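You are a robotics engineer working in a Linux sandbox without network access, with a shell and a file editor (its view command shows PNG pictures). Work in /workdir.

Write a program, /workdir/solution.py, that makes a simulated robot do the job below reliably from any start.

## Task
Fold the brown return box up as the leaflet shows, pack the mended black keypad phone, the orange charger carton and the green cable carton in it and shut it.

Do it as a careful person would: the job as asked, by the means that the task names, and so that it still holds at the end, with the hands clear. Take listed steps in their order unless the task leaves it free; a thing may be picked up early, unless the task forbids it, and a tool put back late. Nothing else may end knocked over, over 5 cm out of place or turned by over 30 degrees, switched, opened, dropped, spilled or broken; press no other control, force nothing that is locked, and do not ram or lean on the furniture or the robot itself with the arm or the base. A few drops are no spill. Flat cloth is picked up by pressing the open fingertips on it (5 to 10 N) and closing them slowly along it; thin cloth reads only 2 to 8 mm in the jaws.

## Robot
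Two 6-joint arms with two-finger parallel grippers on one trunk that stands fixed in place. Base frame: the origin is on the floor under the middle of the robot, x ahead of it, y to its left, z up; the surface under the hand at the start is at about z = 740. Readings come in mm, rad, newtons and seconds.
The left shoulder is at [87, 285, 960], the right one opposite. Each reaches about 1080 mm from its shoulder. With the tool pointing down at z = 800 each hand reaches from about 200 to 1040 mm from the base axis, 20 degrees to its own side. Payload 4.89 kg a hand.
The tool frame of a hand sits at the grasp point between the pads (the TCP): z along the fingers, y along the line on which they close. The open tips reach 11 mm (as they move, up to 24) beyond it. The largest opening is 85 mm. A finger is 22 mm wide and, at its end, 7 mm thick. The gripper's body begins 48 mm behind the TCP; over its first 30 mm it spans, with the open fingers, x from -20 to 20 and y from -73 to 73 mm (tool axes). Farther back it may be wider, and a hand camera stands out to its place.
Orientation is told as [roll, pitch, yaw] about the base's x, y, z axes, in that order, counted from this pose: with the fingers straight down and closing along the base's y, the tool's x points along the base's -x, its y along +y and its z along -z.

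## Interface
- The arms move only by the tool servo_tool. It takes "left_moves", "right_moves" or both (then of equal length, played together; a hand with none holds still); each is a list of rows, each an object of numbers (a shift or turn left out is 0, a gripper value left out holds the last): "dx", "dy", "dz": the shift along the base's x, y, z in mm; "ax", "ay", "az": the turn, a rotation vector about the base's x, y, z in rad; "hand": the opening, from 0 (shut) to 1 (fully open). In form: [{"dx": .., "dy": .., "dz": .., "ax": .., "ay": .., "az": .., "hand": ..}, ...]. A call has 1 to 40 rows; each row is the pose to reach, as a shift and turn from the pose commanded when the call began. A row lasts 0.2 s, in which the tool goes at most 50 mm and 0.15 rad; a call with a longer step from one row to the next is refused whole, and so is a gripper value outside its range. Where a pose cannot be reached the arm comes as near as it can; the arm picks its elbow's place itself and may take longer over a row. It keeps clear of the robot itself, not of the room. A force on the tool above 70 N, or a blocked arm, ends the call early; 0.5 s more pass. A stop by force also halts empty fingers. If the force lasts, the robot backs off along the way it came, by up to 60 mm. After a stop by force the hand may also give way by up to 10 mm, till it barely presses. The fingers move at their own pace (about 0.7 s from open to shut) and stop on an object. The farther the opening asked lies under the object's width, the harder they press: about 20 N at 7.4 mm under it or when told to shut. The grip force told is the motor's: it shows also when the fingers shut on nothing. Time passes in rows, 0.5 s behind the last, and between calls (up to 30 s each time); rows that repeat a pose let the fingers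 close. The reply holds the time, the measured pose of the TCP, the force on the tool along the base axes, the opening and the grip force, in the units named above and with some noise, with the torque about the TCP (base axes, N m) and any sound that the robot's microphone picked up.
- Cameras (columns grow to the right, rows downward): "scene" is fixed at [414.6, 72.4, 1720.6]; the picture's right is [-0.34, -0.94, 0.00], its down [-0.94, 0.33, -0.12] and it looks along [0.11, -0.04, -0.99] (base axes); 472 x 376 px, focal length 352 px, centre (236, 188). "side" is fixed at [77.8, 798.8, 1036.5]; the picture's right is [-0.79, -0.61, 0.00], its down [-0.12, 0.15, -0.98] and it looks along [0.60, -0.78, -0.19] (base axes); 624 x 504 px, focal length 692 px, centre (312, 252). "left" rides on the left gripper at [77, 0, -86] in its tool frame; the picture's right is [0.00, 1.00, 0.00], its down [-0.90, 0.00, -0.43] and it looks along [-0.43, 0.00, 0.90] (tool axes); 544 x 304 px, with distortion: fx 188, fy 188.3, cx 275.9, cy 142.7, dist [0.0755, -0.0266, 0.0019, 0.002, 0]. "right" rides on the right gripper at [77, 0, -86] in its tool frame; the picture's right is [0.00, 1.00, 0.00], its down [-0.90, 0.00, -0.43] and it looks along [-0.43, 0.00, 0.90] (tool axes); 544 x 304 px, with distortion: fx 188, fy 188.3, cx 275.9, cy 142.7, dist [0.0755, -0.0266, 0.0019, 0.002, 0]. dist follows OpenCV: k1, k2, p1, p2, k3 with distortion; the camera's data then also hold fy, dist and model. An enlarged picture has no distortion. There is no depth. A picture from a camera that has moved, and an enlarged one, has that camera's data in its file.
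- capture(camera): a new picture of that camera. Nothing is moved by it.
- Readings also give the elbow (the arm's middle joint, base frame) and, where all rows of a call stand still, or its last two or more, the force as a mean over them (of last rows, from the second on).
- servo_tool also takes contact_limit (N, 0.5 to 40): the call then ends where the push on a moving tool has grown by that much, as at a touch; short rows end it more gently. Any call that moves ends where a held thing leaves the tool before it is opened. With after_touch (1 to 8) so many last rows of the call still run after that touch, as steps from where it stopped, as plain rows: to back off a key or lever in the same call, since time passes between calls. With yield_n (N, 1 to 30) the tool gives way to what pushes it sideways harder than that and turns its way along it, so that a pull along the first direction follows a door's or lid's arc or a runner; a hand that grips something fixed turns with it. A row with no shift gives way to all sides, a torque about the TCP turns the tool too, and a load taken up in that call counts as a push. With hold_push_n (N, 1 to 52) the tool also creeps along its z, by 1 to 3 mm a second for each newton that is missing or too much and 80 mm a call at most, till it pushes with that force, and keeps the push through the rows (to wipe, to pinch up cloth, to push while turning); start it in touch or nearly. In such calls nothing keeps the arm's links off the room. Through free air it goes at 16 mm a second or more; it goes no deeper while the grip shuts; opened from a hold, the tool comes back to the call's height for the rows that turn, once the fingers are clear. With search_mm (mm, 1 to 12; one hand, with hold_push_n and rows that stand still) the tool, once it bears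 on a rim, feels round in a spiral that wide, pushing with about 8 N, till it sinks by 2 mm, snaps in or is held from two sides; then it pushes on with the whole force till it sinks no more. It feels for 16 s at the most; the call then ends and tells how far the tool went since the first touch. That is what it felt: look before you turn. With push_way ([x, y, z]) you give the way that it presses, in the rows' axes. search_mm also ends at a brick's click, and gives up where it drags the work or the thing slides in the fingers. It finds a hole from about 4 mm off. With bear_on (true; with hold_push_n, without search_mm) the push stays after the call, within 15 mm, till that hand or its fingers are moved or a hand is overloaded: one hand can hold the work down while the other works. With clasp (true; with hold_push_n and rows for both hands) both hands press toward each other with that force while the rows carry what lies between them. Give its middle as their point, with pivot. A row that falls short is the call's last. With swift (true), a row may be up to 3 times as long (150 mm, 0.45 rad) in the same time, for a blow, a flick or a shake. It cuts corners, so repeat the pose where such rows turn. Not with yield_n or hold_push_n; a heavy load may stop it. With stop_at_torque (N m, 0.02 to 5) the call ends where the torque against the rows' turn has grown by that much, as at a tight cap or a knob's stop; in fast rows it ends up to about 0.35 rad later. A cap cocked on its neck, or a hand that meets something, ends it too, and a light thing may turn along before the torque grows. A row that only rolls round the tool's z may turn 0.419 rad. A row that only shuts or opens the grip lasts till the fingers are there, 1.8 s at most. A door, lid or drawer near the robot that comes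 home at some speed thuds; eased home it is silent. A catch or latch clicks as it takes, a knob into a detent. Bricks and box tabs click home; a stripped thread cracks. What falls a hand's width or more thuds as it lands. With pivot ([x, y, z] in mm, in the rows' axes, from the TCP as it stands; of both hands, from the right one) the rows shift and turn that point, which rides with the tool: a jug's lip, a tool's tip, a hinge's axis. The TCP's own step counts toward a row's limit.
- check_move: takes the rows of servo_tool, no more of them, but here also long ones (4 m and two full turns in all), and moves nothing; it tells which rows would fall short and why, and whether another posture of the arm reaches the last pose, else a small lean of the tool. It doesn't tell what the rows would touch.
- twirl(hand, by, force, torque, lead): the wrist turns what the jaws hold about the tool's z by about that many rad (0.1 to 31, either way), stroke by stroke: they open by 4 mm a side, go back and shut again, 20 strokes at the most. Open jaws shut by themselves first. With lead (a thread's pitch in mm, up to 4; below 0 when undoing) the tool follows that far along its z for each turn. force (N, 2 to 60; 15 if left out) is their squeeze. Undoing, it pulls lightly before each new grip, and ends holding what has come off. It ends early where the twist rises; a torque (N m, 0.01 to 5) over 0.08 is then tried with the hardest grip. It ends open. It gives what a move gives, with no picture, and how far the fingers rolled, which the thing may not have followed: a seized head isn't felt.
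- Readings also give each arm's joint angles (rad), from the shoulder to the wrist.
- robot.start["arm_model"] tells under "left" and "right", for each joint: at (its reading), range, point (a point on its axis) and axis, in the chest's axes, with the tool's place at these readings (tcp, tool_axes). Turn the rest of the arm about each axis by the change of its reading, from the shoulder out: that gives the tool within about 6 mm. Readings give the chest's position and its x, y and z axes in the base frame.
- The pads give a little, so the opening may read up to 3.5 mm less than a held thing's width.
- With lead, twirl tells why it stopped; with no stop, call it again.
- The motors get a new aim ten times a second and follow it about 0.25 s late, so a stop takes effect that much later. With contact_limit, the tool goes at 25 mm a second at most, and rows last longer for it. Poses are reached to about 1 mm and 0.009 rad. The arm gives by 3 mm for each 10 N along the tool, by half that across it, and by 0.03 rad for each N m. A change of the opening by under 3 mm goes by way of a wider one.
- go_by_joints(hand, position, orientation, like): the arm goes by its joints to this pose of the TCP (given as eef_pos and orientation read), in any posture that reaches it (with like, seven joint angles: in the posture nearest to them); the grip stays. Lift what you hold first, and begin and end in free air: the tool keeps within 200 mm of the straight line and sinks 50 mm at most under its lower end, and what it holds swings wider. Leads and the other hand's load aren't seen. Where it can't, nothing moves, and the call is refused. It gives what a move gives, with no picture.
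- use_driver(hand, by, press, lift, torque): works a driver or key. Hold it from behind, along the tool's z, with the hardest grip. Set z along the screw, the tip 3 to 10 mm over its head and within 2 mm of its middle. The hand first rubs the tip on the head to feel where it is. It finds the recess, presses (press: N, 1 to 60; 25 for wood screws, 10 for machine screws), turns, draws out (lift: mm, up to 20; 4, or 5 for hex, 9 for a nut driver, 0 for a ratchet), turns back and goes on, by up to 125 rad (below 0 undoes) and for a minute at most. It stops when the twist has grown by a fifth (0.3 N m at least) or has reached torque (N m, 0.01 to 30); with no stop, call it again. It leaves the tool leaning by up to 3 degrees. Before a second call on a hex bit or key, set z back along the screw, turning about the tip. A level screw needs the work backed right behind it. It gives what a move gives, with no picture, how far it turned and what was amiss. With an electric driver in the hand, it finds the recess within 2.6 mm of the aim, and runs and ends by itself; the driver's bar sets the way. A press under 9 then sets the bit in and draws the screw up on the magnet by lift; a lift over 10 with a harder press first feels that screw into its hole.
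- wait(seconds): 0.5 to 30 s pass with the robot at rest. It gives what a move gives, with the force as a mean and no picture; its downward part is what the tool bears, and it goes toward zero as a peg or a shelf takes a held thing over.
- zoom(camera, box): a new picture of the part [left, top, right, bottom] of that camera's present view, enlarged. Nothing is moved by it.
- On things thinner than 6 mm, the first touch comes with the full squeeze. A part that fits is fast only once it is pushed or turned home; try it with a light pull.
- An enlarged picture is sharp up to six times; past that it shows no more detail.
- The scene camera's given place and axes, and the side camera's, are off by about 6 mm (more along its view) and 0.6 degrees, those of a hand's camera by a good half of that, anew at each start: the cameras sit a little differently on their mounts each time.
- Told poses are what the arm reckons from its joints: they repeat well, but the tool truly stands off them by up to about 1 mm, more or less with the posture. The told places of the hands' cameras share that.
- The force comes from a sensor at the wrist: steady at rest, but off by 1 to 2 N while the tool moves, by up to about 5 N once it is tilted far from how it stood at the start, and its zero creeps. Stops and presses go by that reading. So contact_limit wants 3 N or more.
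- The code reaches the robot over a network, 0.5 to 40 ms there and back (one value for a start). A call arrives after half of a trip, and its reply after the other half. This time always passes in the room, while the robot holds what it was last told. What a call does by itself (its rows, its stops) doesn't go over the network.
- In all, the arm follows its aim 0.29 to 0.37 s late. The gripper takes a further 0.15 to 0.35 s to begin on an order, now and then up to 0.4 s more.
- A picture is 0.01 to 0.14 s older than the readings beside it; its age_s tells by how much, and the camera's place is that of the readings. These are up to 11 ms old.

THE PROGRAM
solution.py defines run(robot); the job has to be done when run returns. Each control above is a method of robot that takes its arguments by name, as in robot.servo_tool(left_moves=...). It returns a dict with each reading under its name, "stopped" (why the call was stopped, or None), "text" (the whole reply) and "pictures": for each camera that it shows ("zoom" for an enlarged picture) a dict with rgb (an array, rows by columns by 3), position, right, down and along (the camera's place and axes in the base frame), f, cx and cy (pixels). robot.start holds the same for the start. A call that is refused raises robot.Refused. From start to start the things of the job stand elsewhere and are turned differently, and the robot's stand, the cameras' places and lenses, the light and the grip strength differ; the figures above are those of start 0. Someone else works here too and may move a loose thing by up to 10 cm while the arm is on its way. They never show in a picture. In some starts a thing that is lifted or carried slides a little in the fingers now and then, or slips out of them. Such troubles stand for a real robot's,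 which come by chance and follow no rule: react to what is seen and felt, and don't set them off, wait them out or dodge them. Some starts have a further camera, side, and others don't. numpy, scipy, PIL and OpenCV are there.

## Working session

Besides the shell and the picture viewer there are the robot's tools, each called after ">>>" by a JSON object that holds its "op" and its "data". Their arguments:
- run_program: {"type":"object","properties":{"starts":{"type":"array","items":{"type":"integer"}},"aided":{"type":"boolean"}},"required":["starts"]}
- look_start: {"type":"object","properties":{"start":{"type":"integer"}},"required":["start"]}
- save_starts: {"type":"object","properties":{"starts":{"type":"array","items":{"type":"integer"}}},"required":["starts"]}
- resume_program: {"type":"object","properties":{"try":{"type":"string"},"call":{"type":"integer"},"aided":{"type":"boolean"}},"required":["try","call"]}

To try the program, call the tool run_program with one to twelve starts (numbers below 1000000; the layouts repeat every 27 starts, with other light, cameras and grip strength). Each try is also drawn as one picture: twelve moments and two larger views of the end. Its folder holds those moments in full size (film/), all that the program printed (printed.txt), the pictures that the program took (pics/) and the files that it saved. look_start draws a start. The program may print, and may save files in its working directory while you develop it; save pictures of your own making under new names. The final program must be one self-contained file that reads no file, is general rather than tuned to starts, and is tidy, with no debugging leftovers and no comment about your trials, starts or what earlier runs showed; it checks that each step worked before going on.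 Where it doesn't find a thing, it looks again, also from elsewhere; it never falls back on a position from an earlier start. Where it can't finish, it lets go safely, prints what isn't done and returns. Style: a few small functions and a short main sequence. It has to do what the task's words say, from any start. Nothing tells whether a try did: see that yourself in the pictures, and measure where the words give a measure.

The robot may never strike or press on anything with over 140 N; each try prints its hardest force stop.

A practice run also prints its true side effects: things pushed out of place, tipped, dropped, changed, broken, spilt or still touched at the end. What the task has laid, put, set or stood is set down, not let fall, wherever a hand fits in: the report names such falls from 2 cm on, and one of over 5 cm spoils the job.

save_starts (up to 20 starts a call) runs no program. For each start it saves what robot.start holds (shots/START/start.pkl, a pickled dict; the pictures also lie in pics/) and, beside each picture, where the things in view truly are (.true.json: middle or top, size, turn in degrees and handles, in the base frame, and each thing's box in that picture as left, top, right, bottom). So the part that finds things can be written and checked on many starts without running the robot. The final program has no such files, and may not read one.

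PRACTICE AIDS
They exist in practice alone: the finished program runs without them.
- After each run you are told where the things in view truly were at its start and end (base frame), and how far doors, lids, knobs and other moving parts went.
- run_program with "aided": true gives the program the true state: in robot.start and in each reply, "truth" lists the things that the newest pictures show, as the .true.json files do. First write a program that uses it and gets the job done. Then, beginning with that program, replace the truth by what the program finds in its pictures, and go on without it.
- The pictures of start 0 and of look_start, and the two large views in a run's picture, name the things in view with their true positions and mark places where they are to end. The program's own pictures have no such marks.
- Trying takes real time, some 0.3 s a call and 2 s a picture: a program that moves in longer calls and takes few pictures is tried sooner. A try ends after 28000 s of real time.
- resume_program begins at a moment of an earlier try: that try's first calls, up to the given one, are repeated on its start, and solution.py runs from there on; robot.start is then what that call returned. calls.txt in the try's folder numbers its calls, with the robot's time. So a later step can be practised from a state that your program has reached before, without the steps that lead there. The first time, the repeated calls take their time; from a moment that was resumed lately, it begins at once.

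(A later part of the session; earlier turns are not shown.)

```bash
cd /workdir && cat src/dbg.py && cat mkdev.sh mkfinal.sh && ls runs/066_start44 runs/066_start62 runs/066_start44/pics
```

```text
import time, builtins
from PIL import Image
np.set_printoptions(precision=1, suppress=True, linewidth=200)
def print(*a):
    with open('log.txt','a') as f: builtins.print(*a,file=f)
SHORT={'left side':'LS','right side':'RS','left front ear':'LFE','right front ear':'RFE','left back ear':'LBE','right back ear':'RBE','front wall':'FW','wall top':'WT','inner wall':'IW','back wall':'BW','lid':'LID','lid flap':'FL','left lid wing':'LW','right lid wing':'RW'}
class Spy:
    """wraps the robot: keeps the truth, logs stops and sounds"""
    def __init__(s,robot):
        s._r=robot; s.start=robot.start; s.Refused=robot.Refused; s.truth={}; s.fresh=[]; s.cams={}; s.n=0; s.calls=0; s.t0=time.time(); s.note(robot.start)
    def note(s,r):
        s.fresh=[]
        for t in r.get('truth') or []:
            n=t['name'].replace('brown return box ',''); s.truth[n]=t; s.fresh.append(n)
        for c,p in (r.get('pictures') or {}).items():
            if c!='zoom': s.cams[c]=p
        if r.get('stopped') and 'as much as was asked' not in r['stopped']: print('   STOP',r['stopped'][:200])
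        for l in r.get('text','').split('\n'):
            if any(w in l for w in ('sound','click','thud','heard','crack','out of reach')): print('   SOUND',l[:200])
        if 'left_eef_pos' in r: s.last=r
        return r
    def __getattr__(s,name):
        f=getattr(s._r,name)
        def g(*a,**k):
            s.calls+=1
            return s.note(f(*a,**k))
        return g
def log(arms,box,tag,*hands):
    s=arms.robot
    if type(s._r).__name__=='Mock': s._r.tag='after '+tag; return
    b=s.truth.get('brown return box'); out=f"#{s.calls} t{arms.state['t']:.0f} {tag}:"
    for h in hands: out+=f" {h[0]} e={(arms.pose(h)[0]-arms.aim[h][0])@box.axes} F={arms.force(h)@box.axes} g={arms.pose(h)[2]:.1f}/{arms.state[h+'_grip_force']:.0f}N"
    if b and 'brown return box' in s.fresh: out+=f" | {box.local(b['centre'])[:2]} {(b['yaw']+90-box.yaw+180)%360-180:.0f} {b['tilt']}"
    out+=' '+' '.join(f"{v}={s.truth[k]['now']:.0f}" for k,v in SHORT.items() if k in s.fresh and abs(s.truth[k]['now'])>=1)
    print(out)
def shot(arms,cam,name,at=None,size=330):
    s=arms.robot
    if type(s._r).__name__=='Mock': return
    if at is None or cam in SIDE or cam not in s.cams: p=s.capture(camera=cam)['pictures'][cam]
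    if at is not None:
        c=s.cams[cam]; d=np.array(at)-c['position']; z=d@c['along']
        x=c['cx']+c['f']*(d@c['right'])/z; y=c['cy']+c['f']*(d@c['down'])/z; w=c['f']*size/z/2
        H,W=c['rgb'].shape[:2]; hh=w*H/W
        p=s.zoom(camera=cam,box=[int(max(0,x-w)),int(max(0,y-hh)),int(min(W,x+w)),int(min(H,y+hh))])['pictures']['zoom']
    if name: s.n+=1; Image.fromarray(p['rgb']).save(f'v{s.n:02d}_{name}.png')
def true_box(robot):
    T=robot.truth; b=T['brown return box']; c=vec(*b['centre'][:2]); a=b['yaw']+90
    return Frame(c[0],c[1],wrapped(a))

NAMES={'phone':'mended black keypad phone','charger carton':'orange charger carton','cable carton':'green cable carton'}
TRUE={'flap':'lid flap','left wing':'left lid wing','right wing':'right lid wing'}
SPY=[None]
def log_fit(box,folds,creases,share):
    s=SPY[0]; b=s.truth.get('brown return box'); out=f"   fit {share:.2f} {box.origin[:2]} {box.yaw:.1f}"
    if b: out+=f" err {-box.local(b['centre'])[:2]} {wrapped(box.yaw-b['yaw']-90):.1f} tilt {b['tilt']}"
    print(out,' '.join(f"{SHORT[TRUE.get(c,c)]}={folds[c]:.0f}"+(f"({s.truth[TRUE.get(c,c)]['now']:.0f})" if b else '') for c in sorted(creases)))
def log_good(good,rough,found,own,thing,share):
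    t=SPY[0].truth.get(NAMES[good.name]); out=f"   {good.name} {found.origin[:2]} {found.yaw:.0f} own {own:.2f} thing {thing:.2f} share {share:.2f}"
    if t: out+=f" err {found.origin[:2]-t['centre'][:2]} {wrapped(found.yaw-t['yaw']-90,180):.0f}"
    print(out)
def log_seen(good,share): print(f'   in box {good.name} {share:.2f}')
import pickle
_pictures,_do,_run=Scene.pictures,do,run
def pictures(self,*hands):
    views=_pictures(self,*hands); s=SPY[0]
    with open('views.pkl','ab') as f:
        for h in hands: pickle.dump(dict(call=s.calls,hand=h,pic=s.cams[h],gap=self.arms.pose(h)[2],error=self.cameras[h].error,tint=self.cameras[h].tint,truth=s.truth,box=self.box and (*self.box.origin[:2],self.box.yaw),folds=self.folds),f)
    return views
Scene.pictures=pictures
def fr(f): return f and (*f.origin[:2],f.yaw,f.origin[2])
def do(scene,step):
    s=SPY[0]; i=STEPS.index(step); print(f"== {i} {step.name}  call {s.calls} t {scene.arms.state['t']:.0f} real {time.time()-s.t0:.0f}")
    pickle.dump(dict(call=s.calls,box=fr(scene.box),folds=scene.folds,goods={g.name:fr(f) for g,f in scene.goods.items()},corners=scene.corners,leaflet=scene.leaflet,cams={h:(c.tint,c.error) for h,c in scene.cameras.items()},aim=scene.arms.aim),open(f'state{i}.pkl','wb'))
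    if i>LAST: raise Failed('dev stop')
    _do(scene,step)
LAST=99; RESUME=None; PRE=lambda scene: None
def run(robot):
    SPY[0]=robot=Spy(robot)
    if RESUME:
        path,first=RESUME; d=pickle.load(open(f'/workdir/runs/{path}/state{first}.pkl','rb'))
        if 'left_eef_pos' not in robot.start: robot.start=robot.wait(seconds=0.5)
        scene=Scene(robot); scene.box=Frame(*d['box']); scene.folds=d['folds']; scene.corners=d['corners']; scene.leaflet=d['leaflet']; scene.arms.aim=d['aim']
        scene.goods={g:Frame(*d['goods'][g.name]) for g in GOODS}
        for h,c in scene.cameras.items(): c.tint,c.error=d['cams'][h]
        try:
            PRE(scene)
            for step in STEPS[first:]: do(scene,step)
            print('done')
        except (Failed,Missed) as why: print('not done:',why)
    else: _run(robot)
    print('end: calls',robot.calls,'t',robot.last['t'],'real',round(time.time()-robot.t0))
#!/bin/bash
# usage: mkdev.sh ["python statement to append"]
cd /workdir; cat src/[0-9]*.py src/dbg.py > solution.py; echo "$1" >> solution.py; python3 -m py_compile solution.py
#!/bin/bash
# builds the final solution.py: the sources without the dev log lines
cd /workdir; cat src/[0-9]*.py | grep -vE '^\s*log(_fit|_good|_seen)?\(' > solution.py; python3 -m py_compile solution.py && wc solution.py; grep -n 'log\|shot(' solution.py
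runs/066_start44:
calls.txt
film
film.png
pics
printed.txt
solution.py

runs/066_start44/pics:
000_left.json
000_left.png
000_right.json
000_right.png
000_scene.json
000_scene.png
000_side.json
000_side.png
003_left.json
003_left.png
004_right.json
004_right.png
008_left.json
008_left.png
009_right.json
009_right.png
013_left.json
013_left.png
014_right.json
014_right.png
017_left.json
017_left.png
018_right.json
018_right.png
022_left.json
022_left.png
023_right.json
023_right.png
027_right.json
027_right.png
052_left.json
052_left.png
053_right.json
053_right.png
067_left.json
067_left.png
068_right.json
068_right.png
072_left.json
072_left.png
073_right.json
073_right.png
077_left.json
077_left.png
078_right.json
078_right.png
082_left.json
082_left.png
083_right.json
083_right.png
087_left.json
087_left.png
088_right.json
088_right.png

runs/066_start62:
calls.txt
film
film.png
pics
printed.txt
solution.py
```

```bash
cd /workdir && cat mont.py; cat runs/066_start44/calls.txt | cut -c1-160 | tail -50; cat runs/066_start44/printed.txt
```

```text
import sys
from PIL import Image, ImageDraw
def mont(out, files, cols, rot=0, scale=1.0, label=True):
    ims=[Image.open(f).convert('RGB').rotate(rot) for f in files]
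    ims=[i.resize((int(i.width*scale),int(i.height*scale)),Image.LANCZOS) for i in ims]
    w=max(i.width for i in ims); h=max(i.height for i in ims)
    rows=(len(ims)+cols-1)//cols
    W=Image.new('RGB',(w*cols,h*rows))
    for k,i in enumerate(ims):
        if label:
            d=ImageDraw.Draw(i); t=files[k].split('/')[-1][:-4]; d.rectangle([0,0,6*len(t)+4,12],fill=(0,0,0)); d.text((2,0),t,fill=(255,255,0))
        W.paste(i,(w*(k%cols),h*(k//cols)))
    W.save(out)
if __name__=='__main__':
    mont(sys.argv[1], sys.argv[4:], int(sys.argv[2]), scale=float(sys.argv[3]))
22 27.6 s wait
23 27.6 s capture
24 29.0 s servo_tool
25 31.0 s servo_tool
26 32.9 s servo_tool
27 34.0 s servo_tool
28 36.5 s servo_tool
29 38.7 s servo_tool
30 40.0 s servo_tool
31 41.3 s servo_tool
32 44.4 s servo_tool
33 45.9 s servo_tool
34 47.0 s servo_tool
35 48.9 s servo_tool
36 50.1 s servo_tool
37 53.8 s servo_tool
38 55.5 s servo_tool
39 58.2 s servo_tool
40 61.3 s servo_tool
41 62.3 s wait
42 62.3 s capture
43 62.3 s capture
44 65.6 s servo_tool
45 68.9 s servo_tool
46 70.0 s servo_tool
47 71.9 s servo_tool
48 73.2 s servo_tool
49 78.4 s servo_tool
50 80.1 s servo_tool
51 81.0 s servo_tool
52 84.1 s servo_tool
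53 85.1 s wait
54 85.1 s capture
55 85.2 s capture
56 92.4 s servo_tool
57 93.4 s wait
58 93.4 s capture
59 93.5 s capture
60 99.8 s servo_tool
61 100.8 s wait
62 100.8 s capture
63 100.8 s capture
64 108.3 s servo_tool
65 109.3 s wait
66 109.3 s capture
67 109.3 s capture
68 115.0 s servo_tool
69 116.0 s wait
70 116.0 s capture
71 116.0 s capture
the box isn't to be seen; not done: fold the right side, fold the left side, fold the left ears, fold the right ears, fold the front wall, set the tray straight, lift the lid's flap, fold the back wall, fold the left wing, fold the right wing, fold the lid's flap, pack the phone, pack the charger carton, pack the cable carton, shut the lid
```

View /workdir/runs/066_start44/film.png

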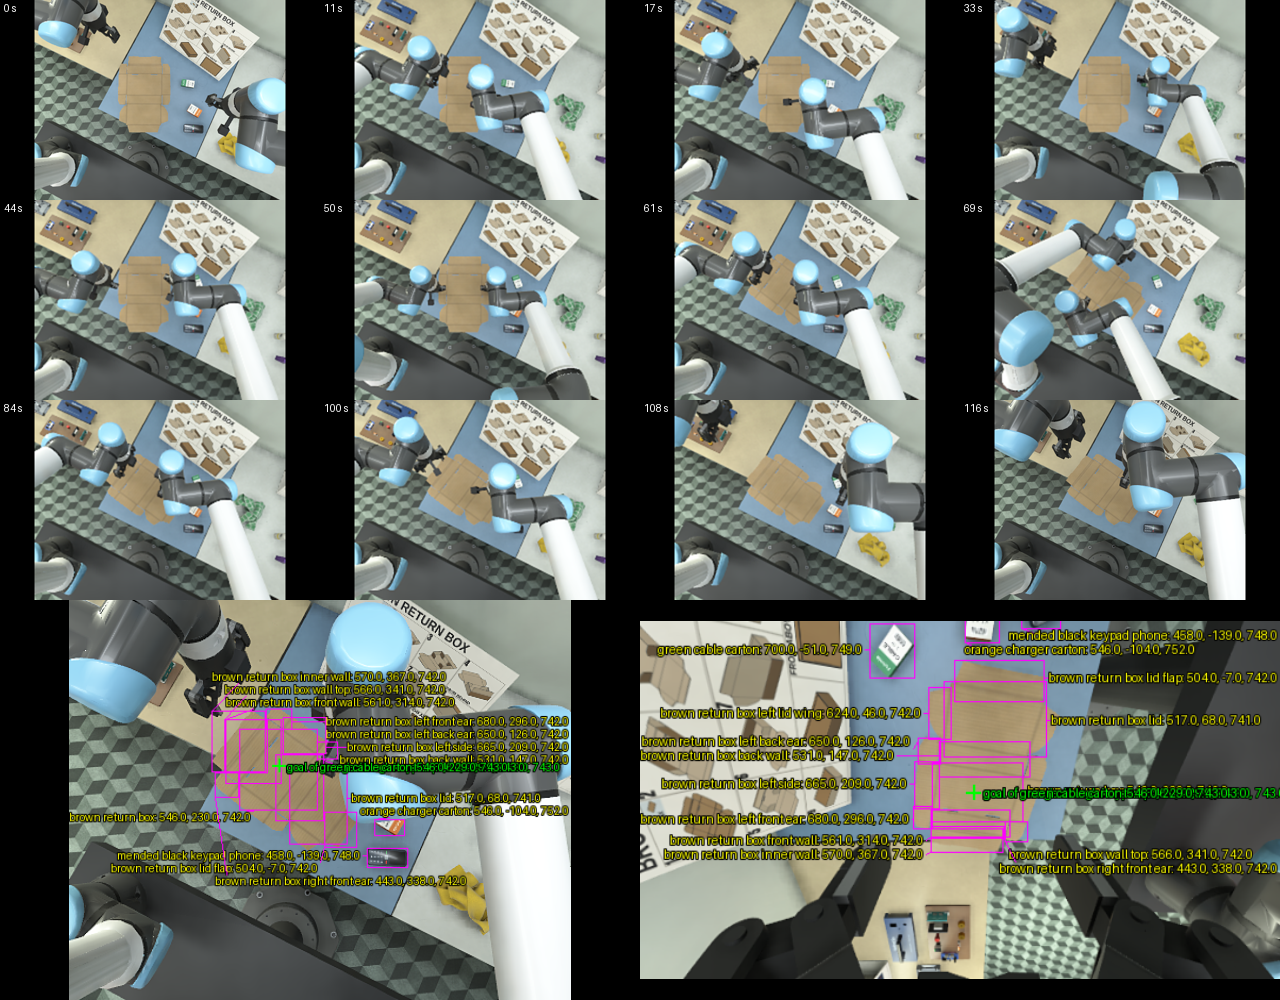

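```bash
cd /workdir && ./mkdev.sh "LAST=-1"; ls runs/066_start44/film runs/066_start62/film; cat runs/066_start62/calls.txt | awk '{printf "%s:%s:%s ", $1,$2,substr($4,1,2)}'
```

```text
runs/066_start44/film:
00_0s.png
01_11s.png
02_17s.png
03_33s.png
04_44s.png
05_50s.png
06_61s.png
07_69s.png
08_84s.png
09_100s.png
10_108s.png
11_116s.png

runs/066_start62/film:
00_0s.png
01_17s.png
02_39s.png
03_51s.png
04_71s.png
05_86s.png
06_104s.png
07_128s.png
08_153s.png
09_170s.png
10_199s.png
11_232s.png
1:3.1:se 2:4.2:wa 3:4.2:ca 4:4.2:ca 5:5.6:se 6:6.6:wa 7:6.6:ca 8:6.7:ca 9:9.7:se 10:10.7:wa 11:10.8:ca 12:10.8:ca 13:13.9:se 14:15.0:wa 15:15.0:ca 16:15.0:ca 17:17.4:se 18:18.4:wa 19:18.4:ca 20:18.5:ca 21:27.1:se 22:28.1:wa 23:28.2:ca 24:29.6:se 25:31.6:se 26:32.9:se 27:34.0:se 28:37.1:se 29:39.4:se 30:40.7:se 31:42.0:se 32:45.2:se 33:47.8:se 34:48.9:se 35:50.8:se 36:52.1:se 37:56.4:se 38:58.1:se 39:59.0:se 40:62.2:se 41:63.2:wa 42:63.3:ca 43:63.3:ca 44:70.6:se 45:71.6:wa 46:71.6:ca 47:71.6:ca 48:75.6:se 49:77.9:se 50:79.0:se 51:80.9:se 52:82.2:se 53:86.4:se 54:88.1:se 55:89.1:se 56:92.2:se 57:93.3:wa 58:93.3:ca 59:93.3:ca 60:98.5:se 61:100.0:se 62:101.1:se 63:103.0:se 64:104.3:se 65:107.2:se 66:108.9:se 67:109.8:se 68:112.9:se 69:113.9:wa 70:114.0:ca 71:114.0:ca 72:119.1:se 73:120.7:se 74:121.8:se 75:123.7:se 76:125.0:se 77:127.9:se 78:129.6:se 79:130.5:se 80:133.6:se 81:134.6:wa 82:134.7:ca 83:134.7:ca 84:138.5:se 85:139.9:se 86:141.0:se 87:142.9:se 88:144.2:se 89:146.9:se 90:148.6:se 91:149.5:se 92:152.6:se 93:153.7:wa 94:153.7:ca 95:153.7:ca 96:158.9:se 97:160.2:se 98:161.3:se 99:163.2:se 100:164.6:se 101:167.3:se 102:169.0:se 103:169.9:se 104:173.0:se 105:174.0:wa 106:174.0:ca 107:174.1:ca 108:177.8:se 109:179.2:se 110:180.3:se 111:182.2:se 112:183.5:se 113:186.2:se 114:187.9:se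 115:188.9:se 116:192.1:se 117:193.1:wa 118:193.1:ca 119:193.1:ca 120:197.0:se 121:198.3:se 122:199.4:se 123:201.3:se 124:202.7:se 125:205.6:se 126:207.3:se 127:208.2:se 128:211.3:se 129:212.3:wa 130:212.3:ca 131:212.3:ca 132:216.4:se 133:217.9:se 134:219.0:se 135:220.9:se 136:222.2:se 137:225.3:se 138:227.0:se 139:227.9:se 140:231.1:se 141:232.1:wa 142:232.1:ca 143:232.1:ca 
```

>>> {"op": "run_program", "data": {"starts": [44,62], "aided": true}}

```text
start 44: the program ran to its end; ended at 234 s after 137 calls; force stops 1, the hardest at 70 N; side effects: none; picture: runs/067_start44/film.png
truly, at the start (base frame, mm): brown return box middle [559.0, 204.0, 741.0], turned 116.0 degrees; mended black keypad phone middle [458.0, -139.0, 748.0], turned -157.0 degrees; brown return box inside top [558.0, 203.0, 743.0], turned 116.0 degrees; orange charger carton middle [546.0, -104.0, 752.0], turned 174.0 degrees; green cable carton middle [667.0, -9.0, 749.0], turned 17.0 degrees; brown return box right front ear middle [586.0, 350.0, 741.0], turned to -0.0 degrees (shut 90.0, open 0.0); brown return box right side middle [507.0, 312.0, 741.0], turned to 0.0 degrees (shut 90.0, open 0.0); brown return box wall top middle [660.0, 253.0, 741.0], turned to -0.0 degrees (shut 90.0, open 0.0); brown return box inner wall middle [684.0, 264.0, 741.0], turned to 0.0 degrees (shut 90.0, open 0.0); brown return box front wall middle [636.0, 241.0, 741.0], turned to -0.0 degrees (shut 90.0, open 0.0); brown return box right back ear middle [431.0, 275.0, 741.0], turned to 0.0 degrees (shut 90.0, open 0.0); brown return box left lid wing middle [456.0, 32.0, 741.0], turned to 0.0 degrees (shut 90.0, open 0.0); brown return box left back ear middle [535.0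, 59.0, 741.0], turned to 0.0 degrees (shut 90.0, open 0.0); teal port panel middle [657.0, 637.0, 760.0], turned -90.0 degrees; yellow polishing cloth middle [453.0, -372.0, 760.0], its own corners [[527.0, -321.0, 741.0], [510.0, -414.0, 743.0], [388.0, -448.0, 741.0], [474.0, -309.0, 750.0]], 24% lying open; brown return box back wall middle [483.0, 167.0, 741.0], turned to -0.0 degrees (shut 90.0, open 0.0)
truly, at the end (base frame, mm): brown return box middle [539.0, 213.0, 742.0], turned 152.0 degrees; mended black keypad phone middle [458.0, -139.0, 748.0], turned -157.0 degrees; brown return box inside top [538.0, 212.0, 743.0], turned 152.0 degrees; orange charger carton middle [546.0, -104.0, 752.0], turned 174.0 degrees; green cable carton middle [700.0, -51.0, 749.0], turned -45.0 degrees; brown return box lid middle [462.0, 67.0, 742.0], turned to 0.0 degrees (shut 90.0, open 0.0); brown return box front wall middle [579.0, 289.0, 742.0], turned to 0.0 degrees (shut 90.0, open 0.0); brown return box left lid wing middle [557.0, 14.0, 742.0], turned to 0.2 degrees (shut 90.0, open 0.0); brown return box back wall middle [499.0, 138.0, 742.0], turned to -0.0 degrees (shut 90.0, open 0.0); brown return box right side middle [433.0, 270.0, 742.0], turned to -0.1 degrees (shut 90.0, open 0.0); brown return box wall top middle [591.0, 312.0, 742.0], turned to -0.0 degrees (shut 90.0, open 0.0); brown return box right front ear middle [474.0, 347.0, 742.0], turned to 0.1 degrees (shut 90.0, open 0.0); brown return box left back ear middle [605.0, 82.0, 742.0], turned to 0.1 degrees (shut 90.0, open 0.0); brown return box inner wall middle [604.0, 336.0, 742.0], turned to -0.0 degrees (shut 90.0, open 0.0); brown return box lid flap middle [426.0, 1.0, 742.0],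 turned to 0.0 degrees (shut 90.0, open 0.0); brown return box right back ear middle [393.0, 195.0, 742.0], turned to 0.1 degrees (shut 90.0, open 0.0)
truly, parts that move: brown return box right front ear turns from 90 (shut) to 0 (open) degrees: -0 at the start, -0 to 0.1 on the way, 0.1 at the end; brown return box right side turns from 90 (shut) to 0 (open) degrees: 0 at the start, -0.1 to 0 on the way, -0.1 at the end; brown return box wall top turns from 90 (shut) to 0 (open) degrees: -0 at the start, -0 to -0 on the way, -0 at the end; brown return box inner wall turns from 90 (shut) to 0 (open) degrees: 0 at the start, 0 to 0 on the way, -0 at the end; brown return box front wall turns from 90 (shut) to 0 (open) degrees: -0 at the start, -0 to -0 on the way, 0 at the end; brown return box right back ear turns from 90 (shut) to 0 (open) degrees: 0 at the start, 0 to 0.2 on the way, 0.1 at the end; brown return box left lid wing turns from 90 (shut) to 0 (open) degrees: 0 at the start, 0 to 0.2 on the way, 0.2 at the end; brown return box left back ear turns from 90 (shut) to 0 (open) degrees: 0 at the start, 0 to 0.1 on the way, 0.1 at the end

start 62: the program ran to its end; ended at 249 s after 147 calls; force stops 0; side effects: none; picture: runs/067_start62/film.png
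truly, at the start (base frame, mm): brown return box middle [627.0, 10.0, 741.0], turned -156.0 degrees; mended black keypad phone middle [471.0, -195.0, 748.0], turned -172.0 degrees; brown return box inside top [627.0, 9.0, 743.0], turned -156.0 degrees; orange charger carton middle [565.0, -313.0, 752.0], turned -147.0 degrees; green cable carton middle [684.0, -317.0, 749.0], turned 14.0 degrees; brown return box inner wall middle [571.0, 137.0, 741.0], turned to -0.0 degrees (shut 90.0, open 0.0); brown return box wall top middle [582.0, 113.0, 741.0], turned to -0.0 degrees (shut 90.0, open 0.0); brown return box front wall middle [592.0, 89.0, 741.0], turned to -0.0 degrees (shut 90.0, open 0.0); brown return box left front ear middle [701.0, 139.0, 741.0], turned to -0.0 degrees (shut 90.0, open 0.0); brown return box right front ear middle [482.0, 42.0, 741.0], turned to -0.0 degrees (shut 90.0, open 0.0); brown return box left side middle [737.0, 59.0, 741.0], turned to 0.0 degrees (shut 90.0, open 0.0); brown return box right side middle [516.0, -38.0, 741.0], turned to 0.0 degrees (shut 90.0, open 0.0); green bench cloth middle [724.0, -526.0, 765.0], its own corners [[644.0, -511.0, 755.0], [642.0, -586.0, 745.0], [688.0, -568.0, 767.0], [749.0, -416.0, 741.0]], 22% lying open; yellow polishing cloth middle [503.0, -522.0, 760.0], its own corners [[578.0, -471.0, 741.0], [560.0, -563.0, 743.0], [438.0, -597.0, 741.0], [525.0, -459.0, 750.0]], 24% lying open; brown return box back wall middle [661.0, -68.0, 741.0], turned to -0.0 degrees (shut 90.0, open 0.0); brown return box left back ear middle [770.0, -19.0, 741.0], turned to 0.0 degrees (shut 90.0, open 0.0)
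truly, at the end (base frame, mm): brown return box middle [614.0, 29.0, 742.0], turned -131.0 degrees; mended black keypad phone middle [469.0, -201.0, 748.0], turned -90.0 degrees; brown return box inside top [616.0, 28.0, 743.0], turned -131.0 degrees; orange charger carton middle [565.0, -313.0, 752.0], turned -147.0 degrees; green cable carton middle [684.0, -317.0, 749.0], turned 14.0 degrees; brown return box right side middle [536.0, -61.0, 742.0], turned to -0.1 degrees (shut 90.0, open 0.0); brown return box wall top middle [530.0, 103.0, 742.0], turned to 0.0 degrees (shut 90.0, open 0.0); brown return box front wall middle [550.0, 85.0, 742.0], turned to -0.1 degrees (shut 90.0, open 0.0); brown return box right back ear middle [600.0, -117.0, 742.0], turned to 0.2 degrees (shut 90.0, open 0.0); brown return box inner wall middle [510.0, 120.0, 742.0], turned to 0.1 degrees (shut 90.0, open 0.0); brown return box left front ear middle [627.0, 177.0, 742.0], turned to 0.0 degrees (shut 90.0, open 0.0); brown return box right front ear middle [470.0, -4.0, 742.0], turned to 0.1 degrees (shut 90.0, open 0.0); brown return box back wall middle [679.0, -27.0, 742.0], turned to 0.0 degrees (shut 90.0, open 0.0); brown return box left side middle [693.0, 120.0, 742.0], turned to 0.0 degrees (shut 90.0, open 0.0); brown return box right lid wing middle [670.0, -163.0, 742.0], turned to 0.1 degrees (shut 90.0, open 0.0); brown return box lid middle [739.0, -79.0, 742.0], turned to 0.0 degrees (shut 90.0, open 0.0)
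truly, parts that move: brown return box inner wall turns from 90 (shut) to 0 (open) degrees: -0 at the start, -0 to 0.1 on the way, 0.1 at the end; brown return box wall top turns from 90 (shut) to 0 (open) degrees: -0 at the start, -0 to -0 on the way, 0 at the end; brown return box front wall turns from 90 (shut) to 0 (open) degrees: -0 at the start, -0.1 to -0 on the way, -0.1 at the end; brown return box left front ear turns from 90 (shut) to 0 (open) degrees: -0 at the start, -0 to -0 on the way, 0 at the end; brown return box right front ear turns from 90 (shut) to 0 (open) degrees: -0 at the start, -0 to 0.1 on the way, 0.1 at the end; brown return box left side turns from 90 (shut) to 0 (open) degrees: 0 at the start, -0.1 to 0.5 on the way, 0 at the end; brown return box right side turns from 90 (shut) to 0 (open) degrees: 0 at the start, -0.1 to 0 on the way, -0.1 at the end; brown return box back wall turns from 90 (shut) to 0 (open) degrees: -0 at the start, -0.1 to -0 on the way, 0 at the end
```

```bash
cd /workdir && cut -c1-230 runs/067_start44/log.txt; echo; cut -c1-230 runs/067_start62/log.txt
```

```text
   fit 0.99 [561. 207.] -156.0 err [-3.  -1.9] -2.0 tilt 0 
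   fit 0.99 [558.9 202.8] -154.4 err [0.7 1.1] -0.4 tilt 0 
   phone [ 457.4 -139.6] -68 own 0.41 thing 0.74 share 0.73 err [-0.6 -0.6] -1
   charger carton [ 544.  -105.4] 80 own 0.19 thing 0.88 share 0.67 err [-2.  -1.4] -4
   cable carton [666.5 -10.1] -74 own 0.27 thing 0.80 share 0.93 err [-0.5 -1.1] -1
   cable carton [666.1  -9. ] -73 own 0.25 thing 0.96 share 0.87 err [-0.9 -0. ] 0
#26 t32 gripped: r e=[ 0.1 -0.1  0.9] F=[-0.2 -1.1  2. ] g=68.8/38N | [235.1  39.9] 99 0 
#29 t38 set down: r e=[0. 0. 0.] F=[ 0.1 -0.2  1.3] g=68.8/38N | [ 81.3 279.3] 161 0 
#36 t49 squeezed: l e=[-0.  -1.7  0.4] F=[ 0.4 -6.5  0.7] g=0.0/32N r e=[-0.1  2.7  0.2] F=[-0.4  7.8  0.9] g=0.0/31N | [-1.1  0.3] 0 0 
#37 t53 carried: l e=[ 0.  -0.3  2.1] F=[-0.5 -1.   4.8] g=0.0/30N r e=[ 0.4 -0.1  1.8] F=[ 1.5 -0.1  3.1] g=0.0/30N | [17.3 20.1] -40 0 
   fit 0.32 [550.9 217.8] -114.3 err [-5.6 -9.2] 26.7 tilt 0 
   fit 0.32 [550.9 217.8] -114.3 err [-5.6 -9.2] 26.7 tilt 0 
   fit 0.97 [555.3 208.1] -141.5 err [ 1.8 -0.4] -0.5 tilt 0 
#48 t72 squeezed: l e=[-0.4 -0.8  2.3] F=[-0.2 -4.6  7.7] g=0.0/32N r e=[0.1 2.4 0.2] F=[-0.2  7.1  0.2] g=0.0/32N | [-1.8  0.4] 0 0 
#49 t75 carried: l e=[-0.1 -0.   2.1] F=[-0.4 -1.   5.6] g=0.0/30N r e=[0.3 0.1 1.7] F=[0.9 0.4 3.4] g=0.0/30N | [15.4 17.5] -41 0 
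   fit 0.31 [545.5 218.8] -113.9 err [ -6.3 -10. ] 27.1 tilt 0 
   fit 0.31 [545.5 218.8] -113.9 err [ -6.3 -10. ] 27.1 tilt 0 
   fit 0.96 [551.  207.8] -141.1 err [1.5 0.3] -0.1 tilt 0 
#60 t95 squeezed: l e=[ 0.2 -2.2  0.4] F=[-0.3 -5.9  3. ] g=0.0/32N r e=[0.2 0.8 2.3] F=[0.3 2.9 4.4] g=0.0/32N | [-1.7  1.1] 0 0 
#61 t98 carried: l e=[-0.3 -0.3  2.2] F=[-0.8 -0.5  5.2] g=0.0/30N r e=[ 0.5 -0.3  1.6] F=[ 1.8 -0.5  3.7] g=0.0/30N | [16.9 18.8] -40 0 
   fit 0.30 [544.2 216. ] -114.5 err [ -6.3 -10.3] 25.5 tilt 0 
   fit 0.30 [544.2 216. ] -114.5 err [ -6.3 -10.3] 25.5 tilt 0 
   fit 0.97 [550.3 205.2] -140.6 err [1.  0.2] -0.6 tilt 0 
#72 t118 squeezed: l e=[ 0.6 -2.3  0.3] F=[ 0.6 -8.   4.3] g=0.0/30N r e=[-0.2  2.5  0.4] F=[-0.6  6.6  0.2] g=0.0/29N | [-1.8  0.5] 1 0 
#73 t121 carried: l e=[ 0.6 -0.2  2.2] F=[ 0.2 -0.5  5.5] g=0.0/30N r e=[-0.1 -0.2  1.6] F=[ 1.2 -0.1  3.8] g=0.0/31N | [10.5 15.2] -27 0 
   fit 0.37 [531.4 207.7] -110.8 err [ 10.3 -14.9] 16.2 tilt 0 
   fit 0.37 [531.4 207.7] -110.8 err [ 10.3 -14.9] 16.2 tilt 0 
   fit 0.97 [548.2 210.1] -126.9 err [2.  0.5] 0.1 tilt 0 
#84 t141 squeezed: l e=[-0.3 -0.5  2.2] F=[ 0.7 -4.3  7.9] g=0.0/30N r e=[0.4 1.8 0.5] F=[-0.9  5.  -0.2] g=0.0/32N | [-1.2  0.1] -0 0 
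#85 t144 carried: l e=[ 0.1 -0.   2.1] F=[-0.7 -0.4  5.3] g=0.0/29N r e=[-0.4  0.   1.7] F=[ 2.  -1.3  4.1] g=0.0/30N | [ 8.8 11.7] -28 0 
   fit 0.38 [543.8 204.5] -116.3 err [6.8 0.9] 9.7 tilt 0 
   fit 0.38 [543.8 204.5] -116.3 err [6.8 0.9] 9.7 tilt 0 
   fit 0.97 [545.3 209.9] -126.6 err [1.3 0. ] -0.6 tilt 0 
#96 t164 squeezed: l e=[-0.  -1.7  0.4] F=[-0.5 -7.   3.6] g=0.0/31N r e=[0.4 2.5 0. ] F=[-0.3  6.5 -0.1] g=0.0/32N | [-1.9  0.8] 1 0 
#97 t166 carried: l e=[ 0.4 -0.1  2. ] F=[-0.3 -1.1  4.9] g=0.0/30N r e=[0.1 0.1 1.7] F=[ 1.2 -1.   2.4] g=0.0/30N | [ 4.4 10.7] -14 0 
   fit 0.97 [545.5 211.1] -118.7 err [ 2.4 -0.4] -0.7 tilt 0 
#108 t185 squeezed: l e=[ 0.6 -1.7  0.3] F=[ 0.1 -4.1  2. ] g=0.0/24N r e=[-0.4  0.8  2.5] F=[-0.1  2.5  3.3] g=0.0/32N | [-1.5  0.9] 1 0 
#109 t187 carried: l e=[0.5 0.1 2.1] F=[-0.6 -0.8  5.4] g=0.0/30N r e=[-0.1  0.   1.7] F=[ 1.  -0.1  3.6] g=0.0/30N | [ 3.9 11.3] -17 0 
   fit 0.97 [544.3 210.6] -118.7 err [1.6 0. ] 0.3 tilt 0 
#120 t206 squeezed: l e=[ 0.2 -0.7  2.4] F=[ 0.4 -4.7  8. ] g=0.0/32N r e=[0.4 2.1 0.1] F=[-0.2  5.  -0.5] g=0.0/30N | [-1.6 -0. ] -0 0 
#121 t209 carried: l e=[0.3 0.1 1.9] F=[ 0.2 -1.2  5.9] g=0.0/30N r e=[-0.5 -0.1  1.8] F=[ 1.5 -0.1  4.1] g=0.0/30N | [4.4 6.3] -17 0 
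   fit 0.97 [538.7 211.5] -118.2 err [ 2.  -0.4] -0.2 tilt 0 
   STOP stopped in row 3 (left hand): the force on the tool passed its limit at 70 N (the readings are from after the stop); the commanded pose is now the measured one
trouble: stopped in row 3 (left hand): the force on the tool passed its limit at 70 N (the readings are from after the stop); the commanded pose is now the measured one
   fit 0.97 [538.  211.6] -118.1 err [ 1.7 -0.2] -0.1 tilt 0 
the blank isn't laid out; not done: fold the right side, fold the left side, fold the left ears, fold the right ears, fold the front wall, set the tray straight, lift the lid's flap, fold the back wall, fold the left wing, fold th
end: calls 137 t 234.0 real 375

   fit 0.99 [627.   6.] -68.0 err [ 3.7 -1.5] -2.0 tilt 0 
   fit 0.99 [625.9   9.5] -66.4 err [-0.  -1.3] -0.4 tilt 0 
   phone [ 471.  -195.1] -82 own 0.38 thing 0.72 share 0.89 err [ 0.  -0.1] -0
   charger carton [ 564.4 -312.3] -53 own 0.25 thing 0.99 share 0.61 err [-0.6  0.7] 4
   cable carton [ 683.7 -318.1] -73 own 0.22 thing 0.84 share 0.71 err [-0.3 -1.1] 3
   phone [ 470.5 -195.5] -82 own 0.54 thing 0.85 share 0.82 err [-0.5 -0.5] -0
#26 t32 gripped: r e=[ 0.  -0.4  0.3] F=[-0.3 -0.3  0.5] g=44.7/20N | [-182.6  182.8] 16 0 
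#29 t38 set down: r e=[0. 0. 0.] F=[0.5 0.1 1.7] g=44.7/20N | [156. 211.] -66 0 
#36 t51 squeezed: l e=[0.1 0.4 2.1] F=[-0.3  0.   3.7] g=0.0/20N r e=[ 0.4 -1.5  1.1] F=[ 0.4 -6.2  4.9] g=0.0/20N | [-0.9  1.7] 0 0 
#37 t55 carried: l e=[-0.3  0.  -0.1] F=[-0.4 -0.9  0.7] g=0.0/20N r e=[ 0.7 -0.4  2.8] F=[-2.  -0.6  8.2] g=0.0/15N | [117. -15.] -65 0 
   fit 0.36 [540.7  45.5] -1.7 err [-92.4  33.9] 62.3 tilt 0 
   fit 0.36 [540.7  45.5] -1.7 err [-92.4  33.9] 62.3 tilt 0 
   fit 0.42 [611.7  10.2] -47.4 err [-14.6 -14.2] 16.6 tilt 0 
   fit 0.38 [608.9  15.1] -47.2 err [-20.2 -12.9] 16.8 tilt 0 
   fit 0.41 [626.  -10.2] -46.8 err [  9.9 -17.5] 17.2 tilt 0 
   fit 0.38 [607.7  17.8] -47.3 err [-23.  -11.9] 16.7 tilt 0 
   fit 0.41 [626.1 -10.3] -46.8 err [ 10.  -17.5] 17.2 tilt 0 
   fit 0.35 [544.9  42.6] -0.0 err [-87.1  33.6] 64.0 tilt 0 
   fit 0.35 [544.9  42.6] -0.0 err [-87.1  33.6] 64.0 tilt 0 
   fit 0.98 [631.5   8.6] -64.1 err [ 0.1 -0.6] -0.1 tilt 0 
#52 t81 squeezed: l e=[0.  0.7 2. ] F=[-0.2  0.9  4.3] g=0.0/19N r e=[ 0.5 -1.9  1.1] F=[-0.1 -5.9  5.6] g=0.0/20N | [-0.1  0.6] 0 0 
#53 t85 carried: l e=[-0.5 -0.2  0.3] F=[0.1 0.2 0.6] g=0.0/18N r e=[-0.1 -0.5  2.9] F=[-2.6 -0.4  8.1] g=0.0/15N | [121. -17.] -63 0 
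   fit 0.37 [543.7  39.6] 0.6 err [-92.   33.4] 62.6 tilt 0 
   fit 0.37 [543.7  39.6] 0.6 err [-92.   33.4] 62.6 tilt 0 
   fit 0.38 [620.8   4.8] -46.8 err [ -8.8 -12.6] 15.2 tilt 0 
   fit 0.41 [608.1  20.3] -45.0 err [-29.1 -10.3] 17.0 tilt 0 
   fit 0.41 [630.6  -9.7] -45.9 err [  8.3 -15.5] 16.1 tilt 0 
   fit 0.41 [608.1  20.3] -45.0 err [-29.1 -10.3] 17.0 tilt 0 
   fit 0.41 [630.6  -9.7] -45.9 err [  8.3 -15.5] 16.1 tilt 0 
   fit 0.38 [549.9  35.9] 2.8 err [-84.6  33.1] 64.8 tilt 0 
   fit 0.38 [549.9  35.9] 2.8 err [-84.6  33.1] 64.8 tilt 0 
   fit 0.98 [635.6   6.9] -62.2 err [-0.1 -0.4] -0.2 tilt 0 
#68 t111 squeezed: l e=[0.2 2.1 0.3] F=[-0.6  6.1 -0.6] g=0.0/18N r e=[ 0.3 -2.4  0.8] F=[ 0.6 -9.5  5.4] g=0.0/20N | [0.1 0.4] 0 0 
#69 t116 carried: l e=[-0.1  0.   1.4] F=[-1.7  0.8  4.4] g=0.0/16N r e=[ 0.1 -0.2  3. ] F=[-3.8 -0.3  8.8] g=0.0/15N | [79. -6.] -44 0 
   fit 0.35 [542.   38.7] 1.8 err [-52.4  19.3] 45.8 tilt 0 
   fit 0.35 [542.   38.7] 1.8 err [-52.4  19.3] 45.8 tilt 0 
   fit 0.98 [594.2  20.3] -43.7 err [-0.1 -1. ] 0.3 tilt 0 
#80 t133 squeezed: l e=[0.2 1.  1.9] F=[0.2 3.  5.1] g=0.0/20N r e=[-0.  -1.8  1. ] F=[ 0.7 -6.2  5. ] g=0.0/21N | [0.1 1. ] -0 0 
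#81 t137 carried: l e=[ 0.  -0.3  1.5] F=[0.  0.2 4.6] g=0.0/15N r e=[ 0.1 -0.1  2.9] F=[-2.2 -0.9  8.7] g=0.0/16N | [84. -6.] -43 0 
   fit 0.29 [505.1  35.3] 3.4 err [-94.  19.] 46.4 tilt 0 
   fit 0.29 [505.1  35.3] 3.4 err [-94.  19.] 46.4 tilt 0 
   fit 0.98 [598.9  21.6] -42.5 err [-0.6 -1. ] 0.5 tilt 0 
#92 t154 squeezed: l e=[0.4 0.5 2.1] F=[0.3 2.5 4.7] g=0.0/20N r e=[ 0.4 -1.5  1.1] F=[ 0.4 -5.9  4.6] g=0.0/20N | [0.6 1. ] -0 0 
#93 t158 carried: l e=[0.2 0.1 1.5] F=[-0.2 -0.1  4. ] g=0.0/16N r e=[ 0.1 -0.1  2.9] F=[-2.1 -0.4  8.4] g=0.0/15N | [87. -5.] -42 0 
   fit 0.29 [508.1  35.3] 3.2 err [-94.1  16.6] 45.2 tilt 0 
   fit 0.29 [508.1  35.3] 3.2 err [-94.1  16.6] 45.2 tilt 0 
   fit 0.98 [602.   23.8] -42.1 err [-0.6 -0.8] -0.1 tilt 0 
#104 t175 squeezed: l e=[0.4 0.8 2. ] F=[-0.5  1.7  3.8] g=0.0/19N r e=[ 0.8 -1.6  1. ] F=[ 0.  -6.7  4.9] g=0.0/18N | [0.6 0.8] 0 0 
#105 t179 carried: l e=[0.3 0.  1.4] F=[-0.7 -0.2  4.1] g=0.0/15N r e=[ 0.  -0.1  2.8] F=[-2.8 -0.3  8.3] g=0.0/15N | [90. -4.] -42 0 
   fit 0.30 [509.8  35.4] 4.2 err [-95.2  17.5] 46.2 tilt 0 
   fit 0.30 [509.8  35.4] 4.2 err [-95.2  17.5] 46.2 tilt 0 
   fit 0.98 [605.4  23.9] -41.8 err [ 0.3 -1.2] 0.2 tilt 0 
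#116 t197 squeezed: l e=[1.  0.3 2.1] F=[-0.2  0.9  4. ] g=0.0/19N r e=[ 0.3 -0.9  0.9] F=[-0.6 -5.1  4.5] g=0.0/18N | [0.4 1.9] -0 0 
#117 t200 carried: l e=[0.1 0.3 1.5] F=[-0.8 -0.3  3.3] g=0.0/15N r e=[ 0.3 -0.2  2.8] F=[-2.4 -1.1  8.2] g=0.0/15N | [93. -4.] -42 0 
   fit 0.30 [515.3  37.6] 3.3 err [-92.8  18. ] 45.3 tilt 0 
   fit 0.30 [515.3  37.6] 3.3 err [-92.8  18. ] 45.3 tilt 0 
   fit 0.98 [608.2  24.2] -41.5 err [-0.1 -1.1] 0.5 tilt 0 
#128 t218 squeezed: l e=[0.4 0.8 2.2] F=[-0.5  1.5  4.9] g=0.0/21N r e=[ 0.7 -1.4  0.9] F=[ 0.6 -5.7  4.1] g=0.0/20N | [0.8 1.8] 1 0 
#129 t221 carried: l e=[0.4 0.2 1.5] F=[-1.  -0.2  3.9] g=0.0/16N r e=[0.3 0.1 2.6] F=[-2.1 -0.6  7.9] g=0.0/15N | [97. -3.] -41 0 
   fit 0.26 [516.7  40.1] 0.7 err [-95.2  14.2] 41.7 tilt 0 
   fit 0.26 [516.7  40.1] 0.7 err [-95.2  14.2] 41.7 tilt 0 
   fit 0.98 [611.3  26.3] -41.0 err [-0.1 -1. ] 0.0 tilt 0 
#140 t239 squeezed: l e=[0.8 0.7 2.1] F=[-0.3  1.4  3.5] g=0.0/21N r e=[ 0.5 -1.3  1.1] F=[-0.4 -5.1  4.4] g=0.0/20N | [0.9 1.6] -0 0 
#141 t242 carried: l e=[ 0.  -0.2  1.8] F=[ 0.5 -0.5  3.9] g=0.0/15N r e=[ 0.3 -0.3  2.6] F=[-4.4 -0.5  8.1] g=0.0/15N | [99. -1.] -41 0 
   fit 0.29 [517.1  42.1] 1.8 err [-96.4  16.2] 42.8 tilt 0 
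   fit 0.29 [517.1  42.1] 1.8 err [-96.4  16.2] 42.8 tilt 0 
   fit 0.98 [613.5  28.9] -41.0 err [-0.3 -0.4] 0.0 tilt 0 
the blank isn't laid out; not done: fold the right side, fold the left side, fold the left ears, fold the right ears, fold the front wall, set the tray straight, lift the lid's flap, fold the back wall, fold the left wing, fold th
end: calls 147 t 249.1 real 389
```

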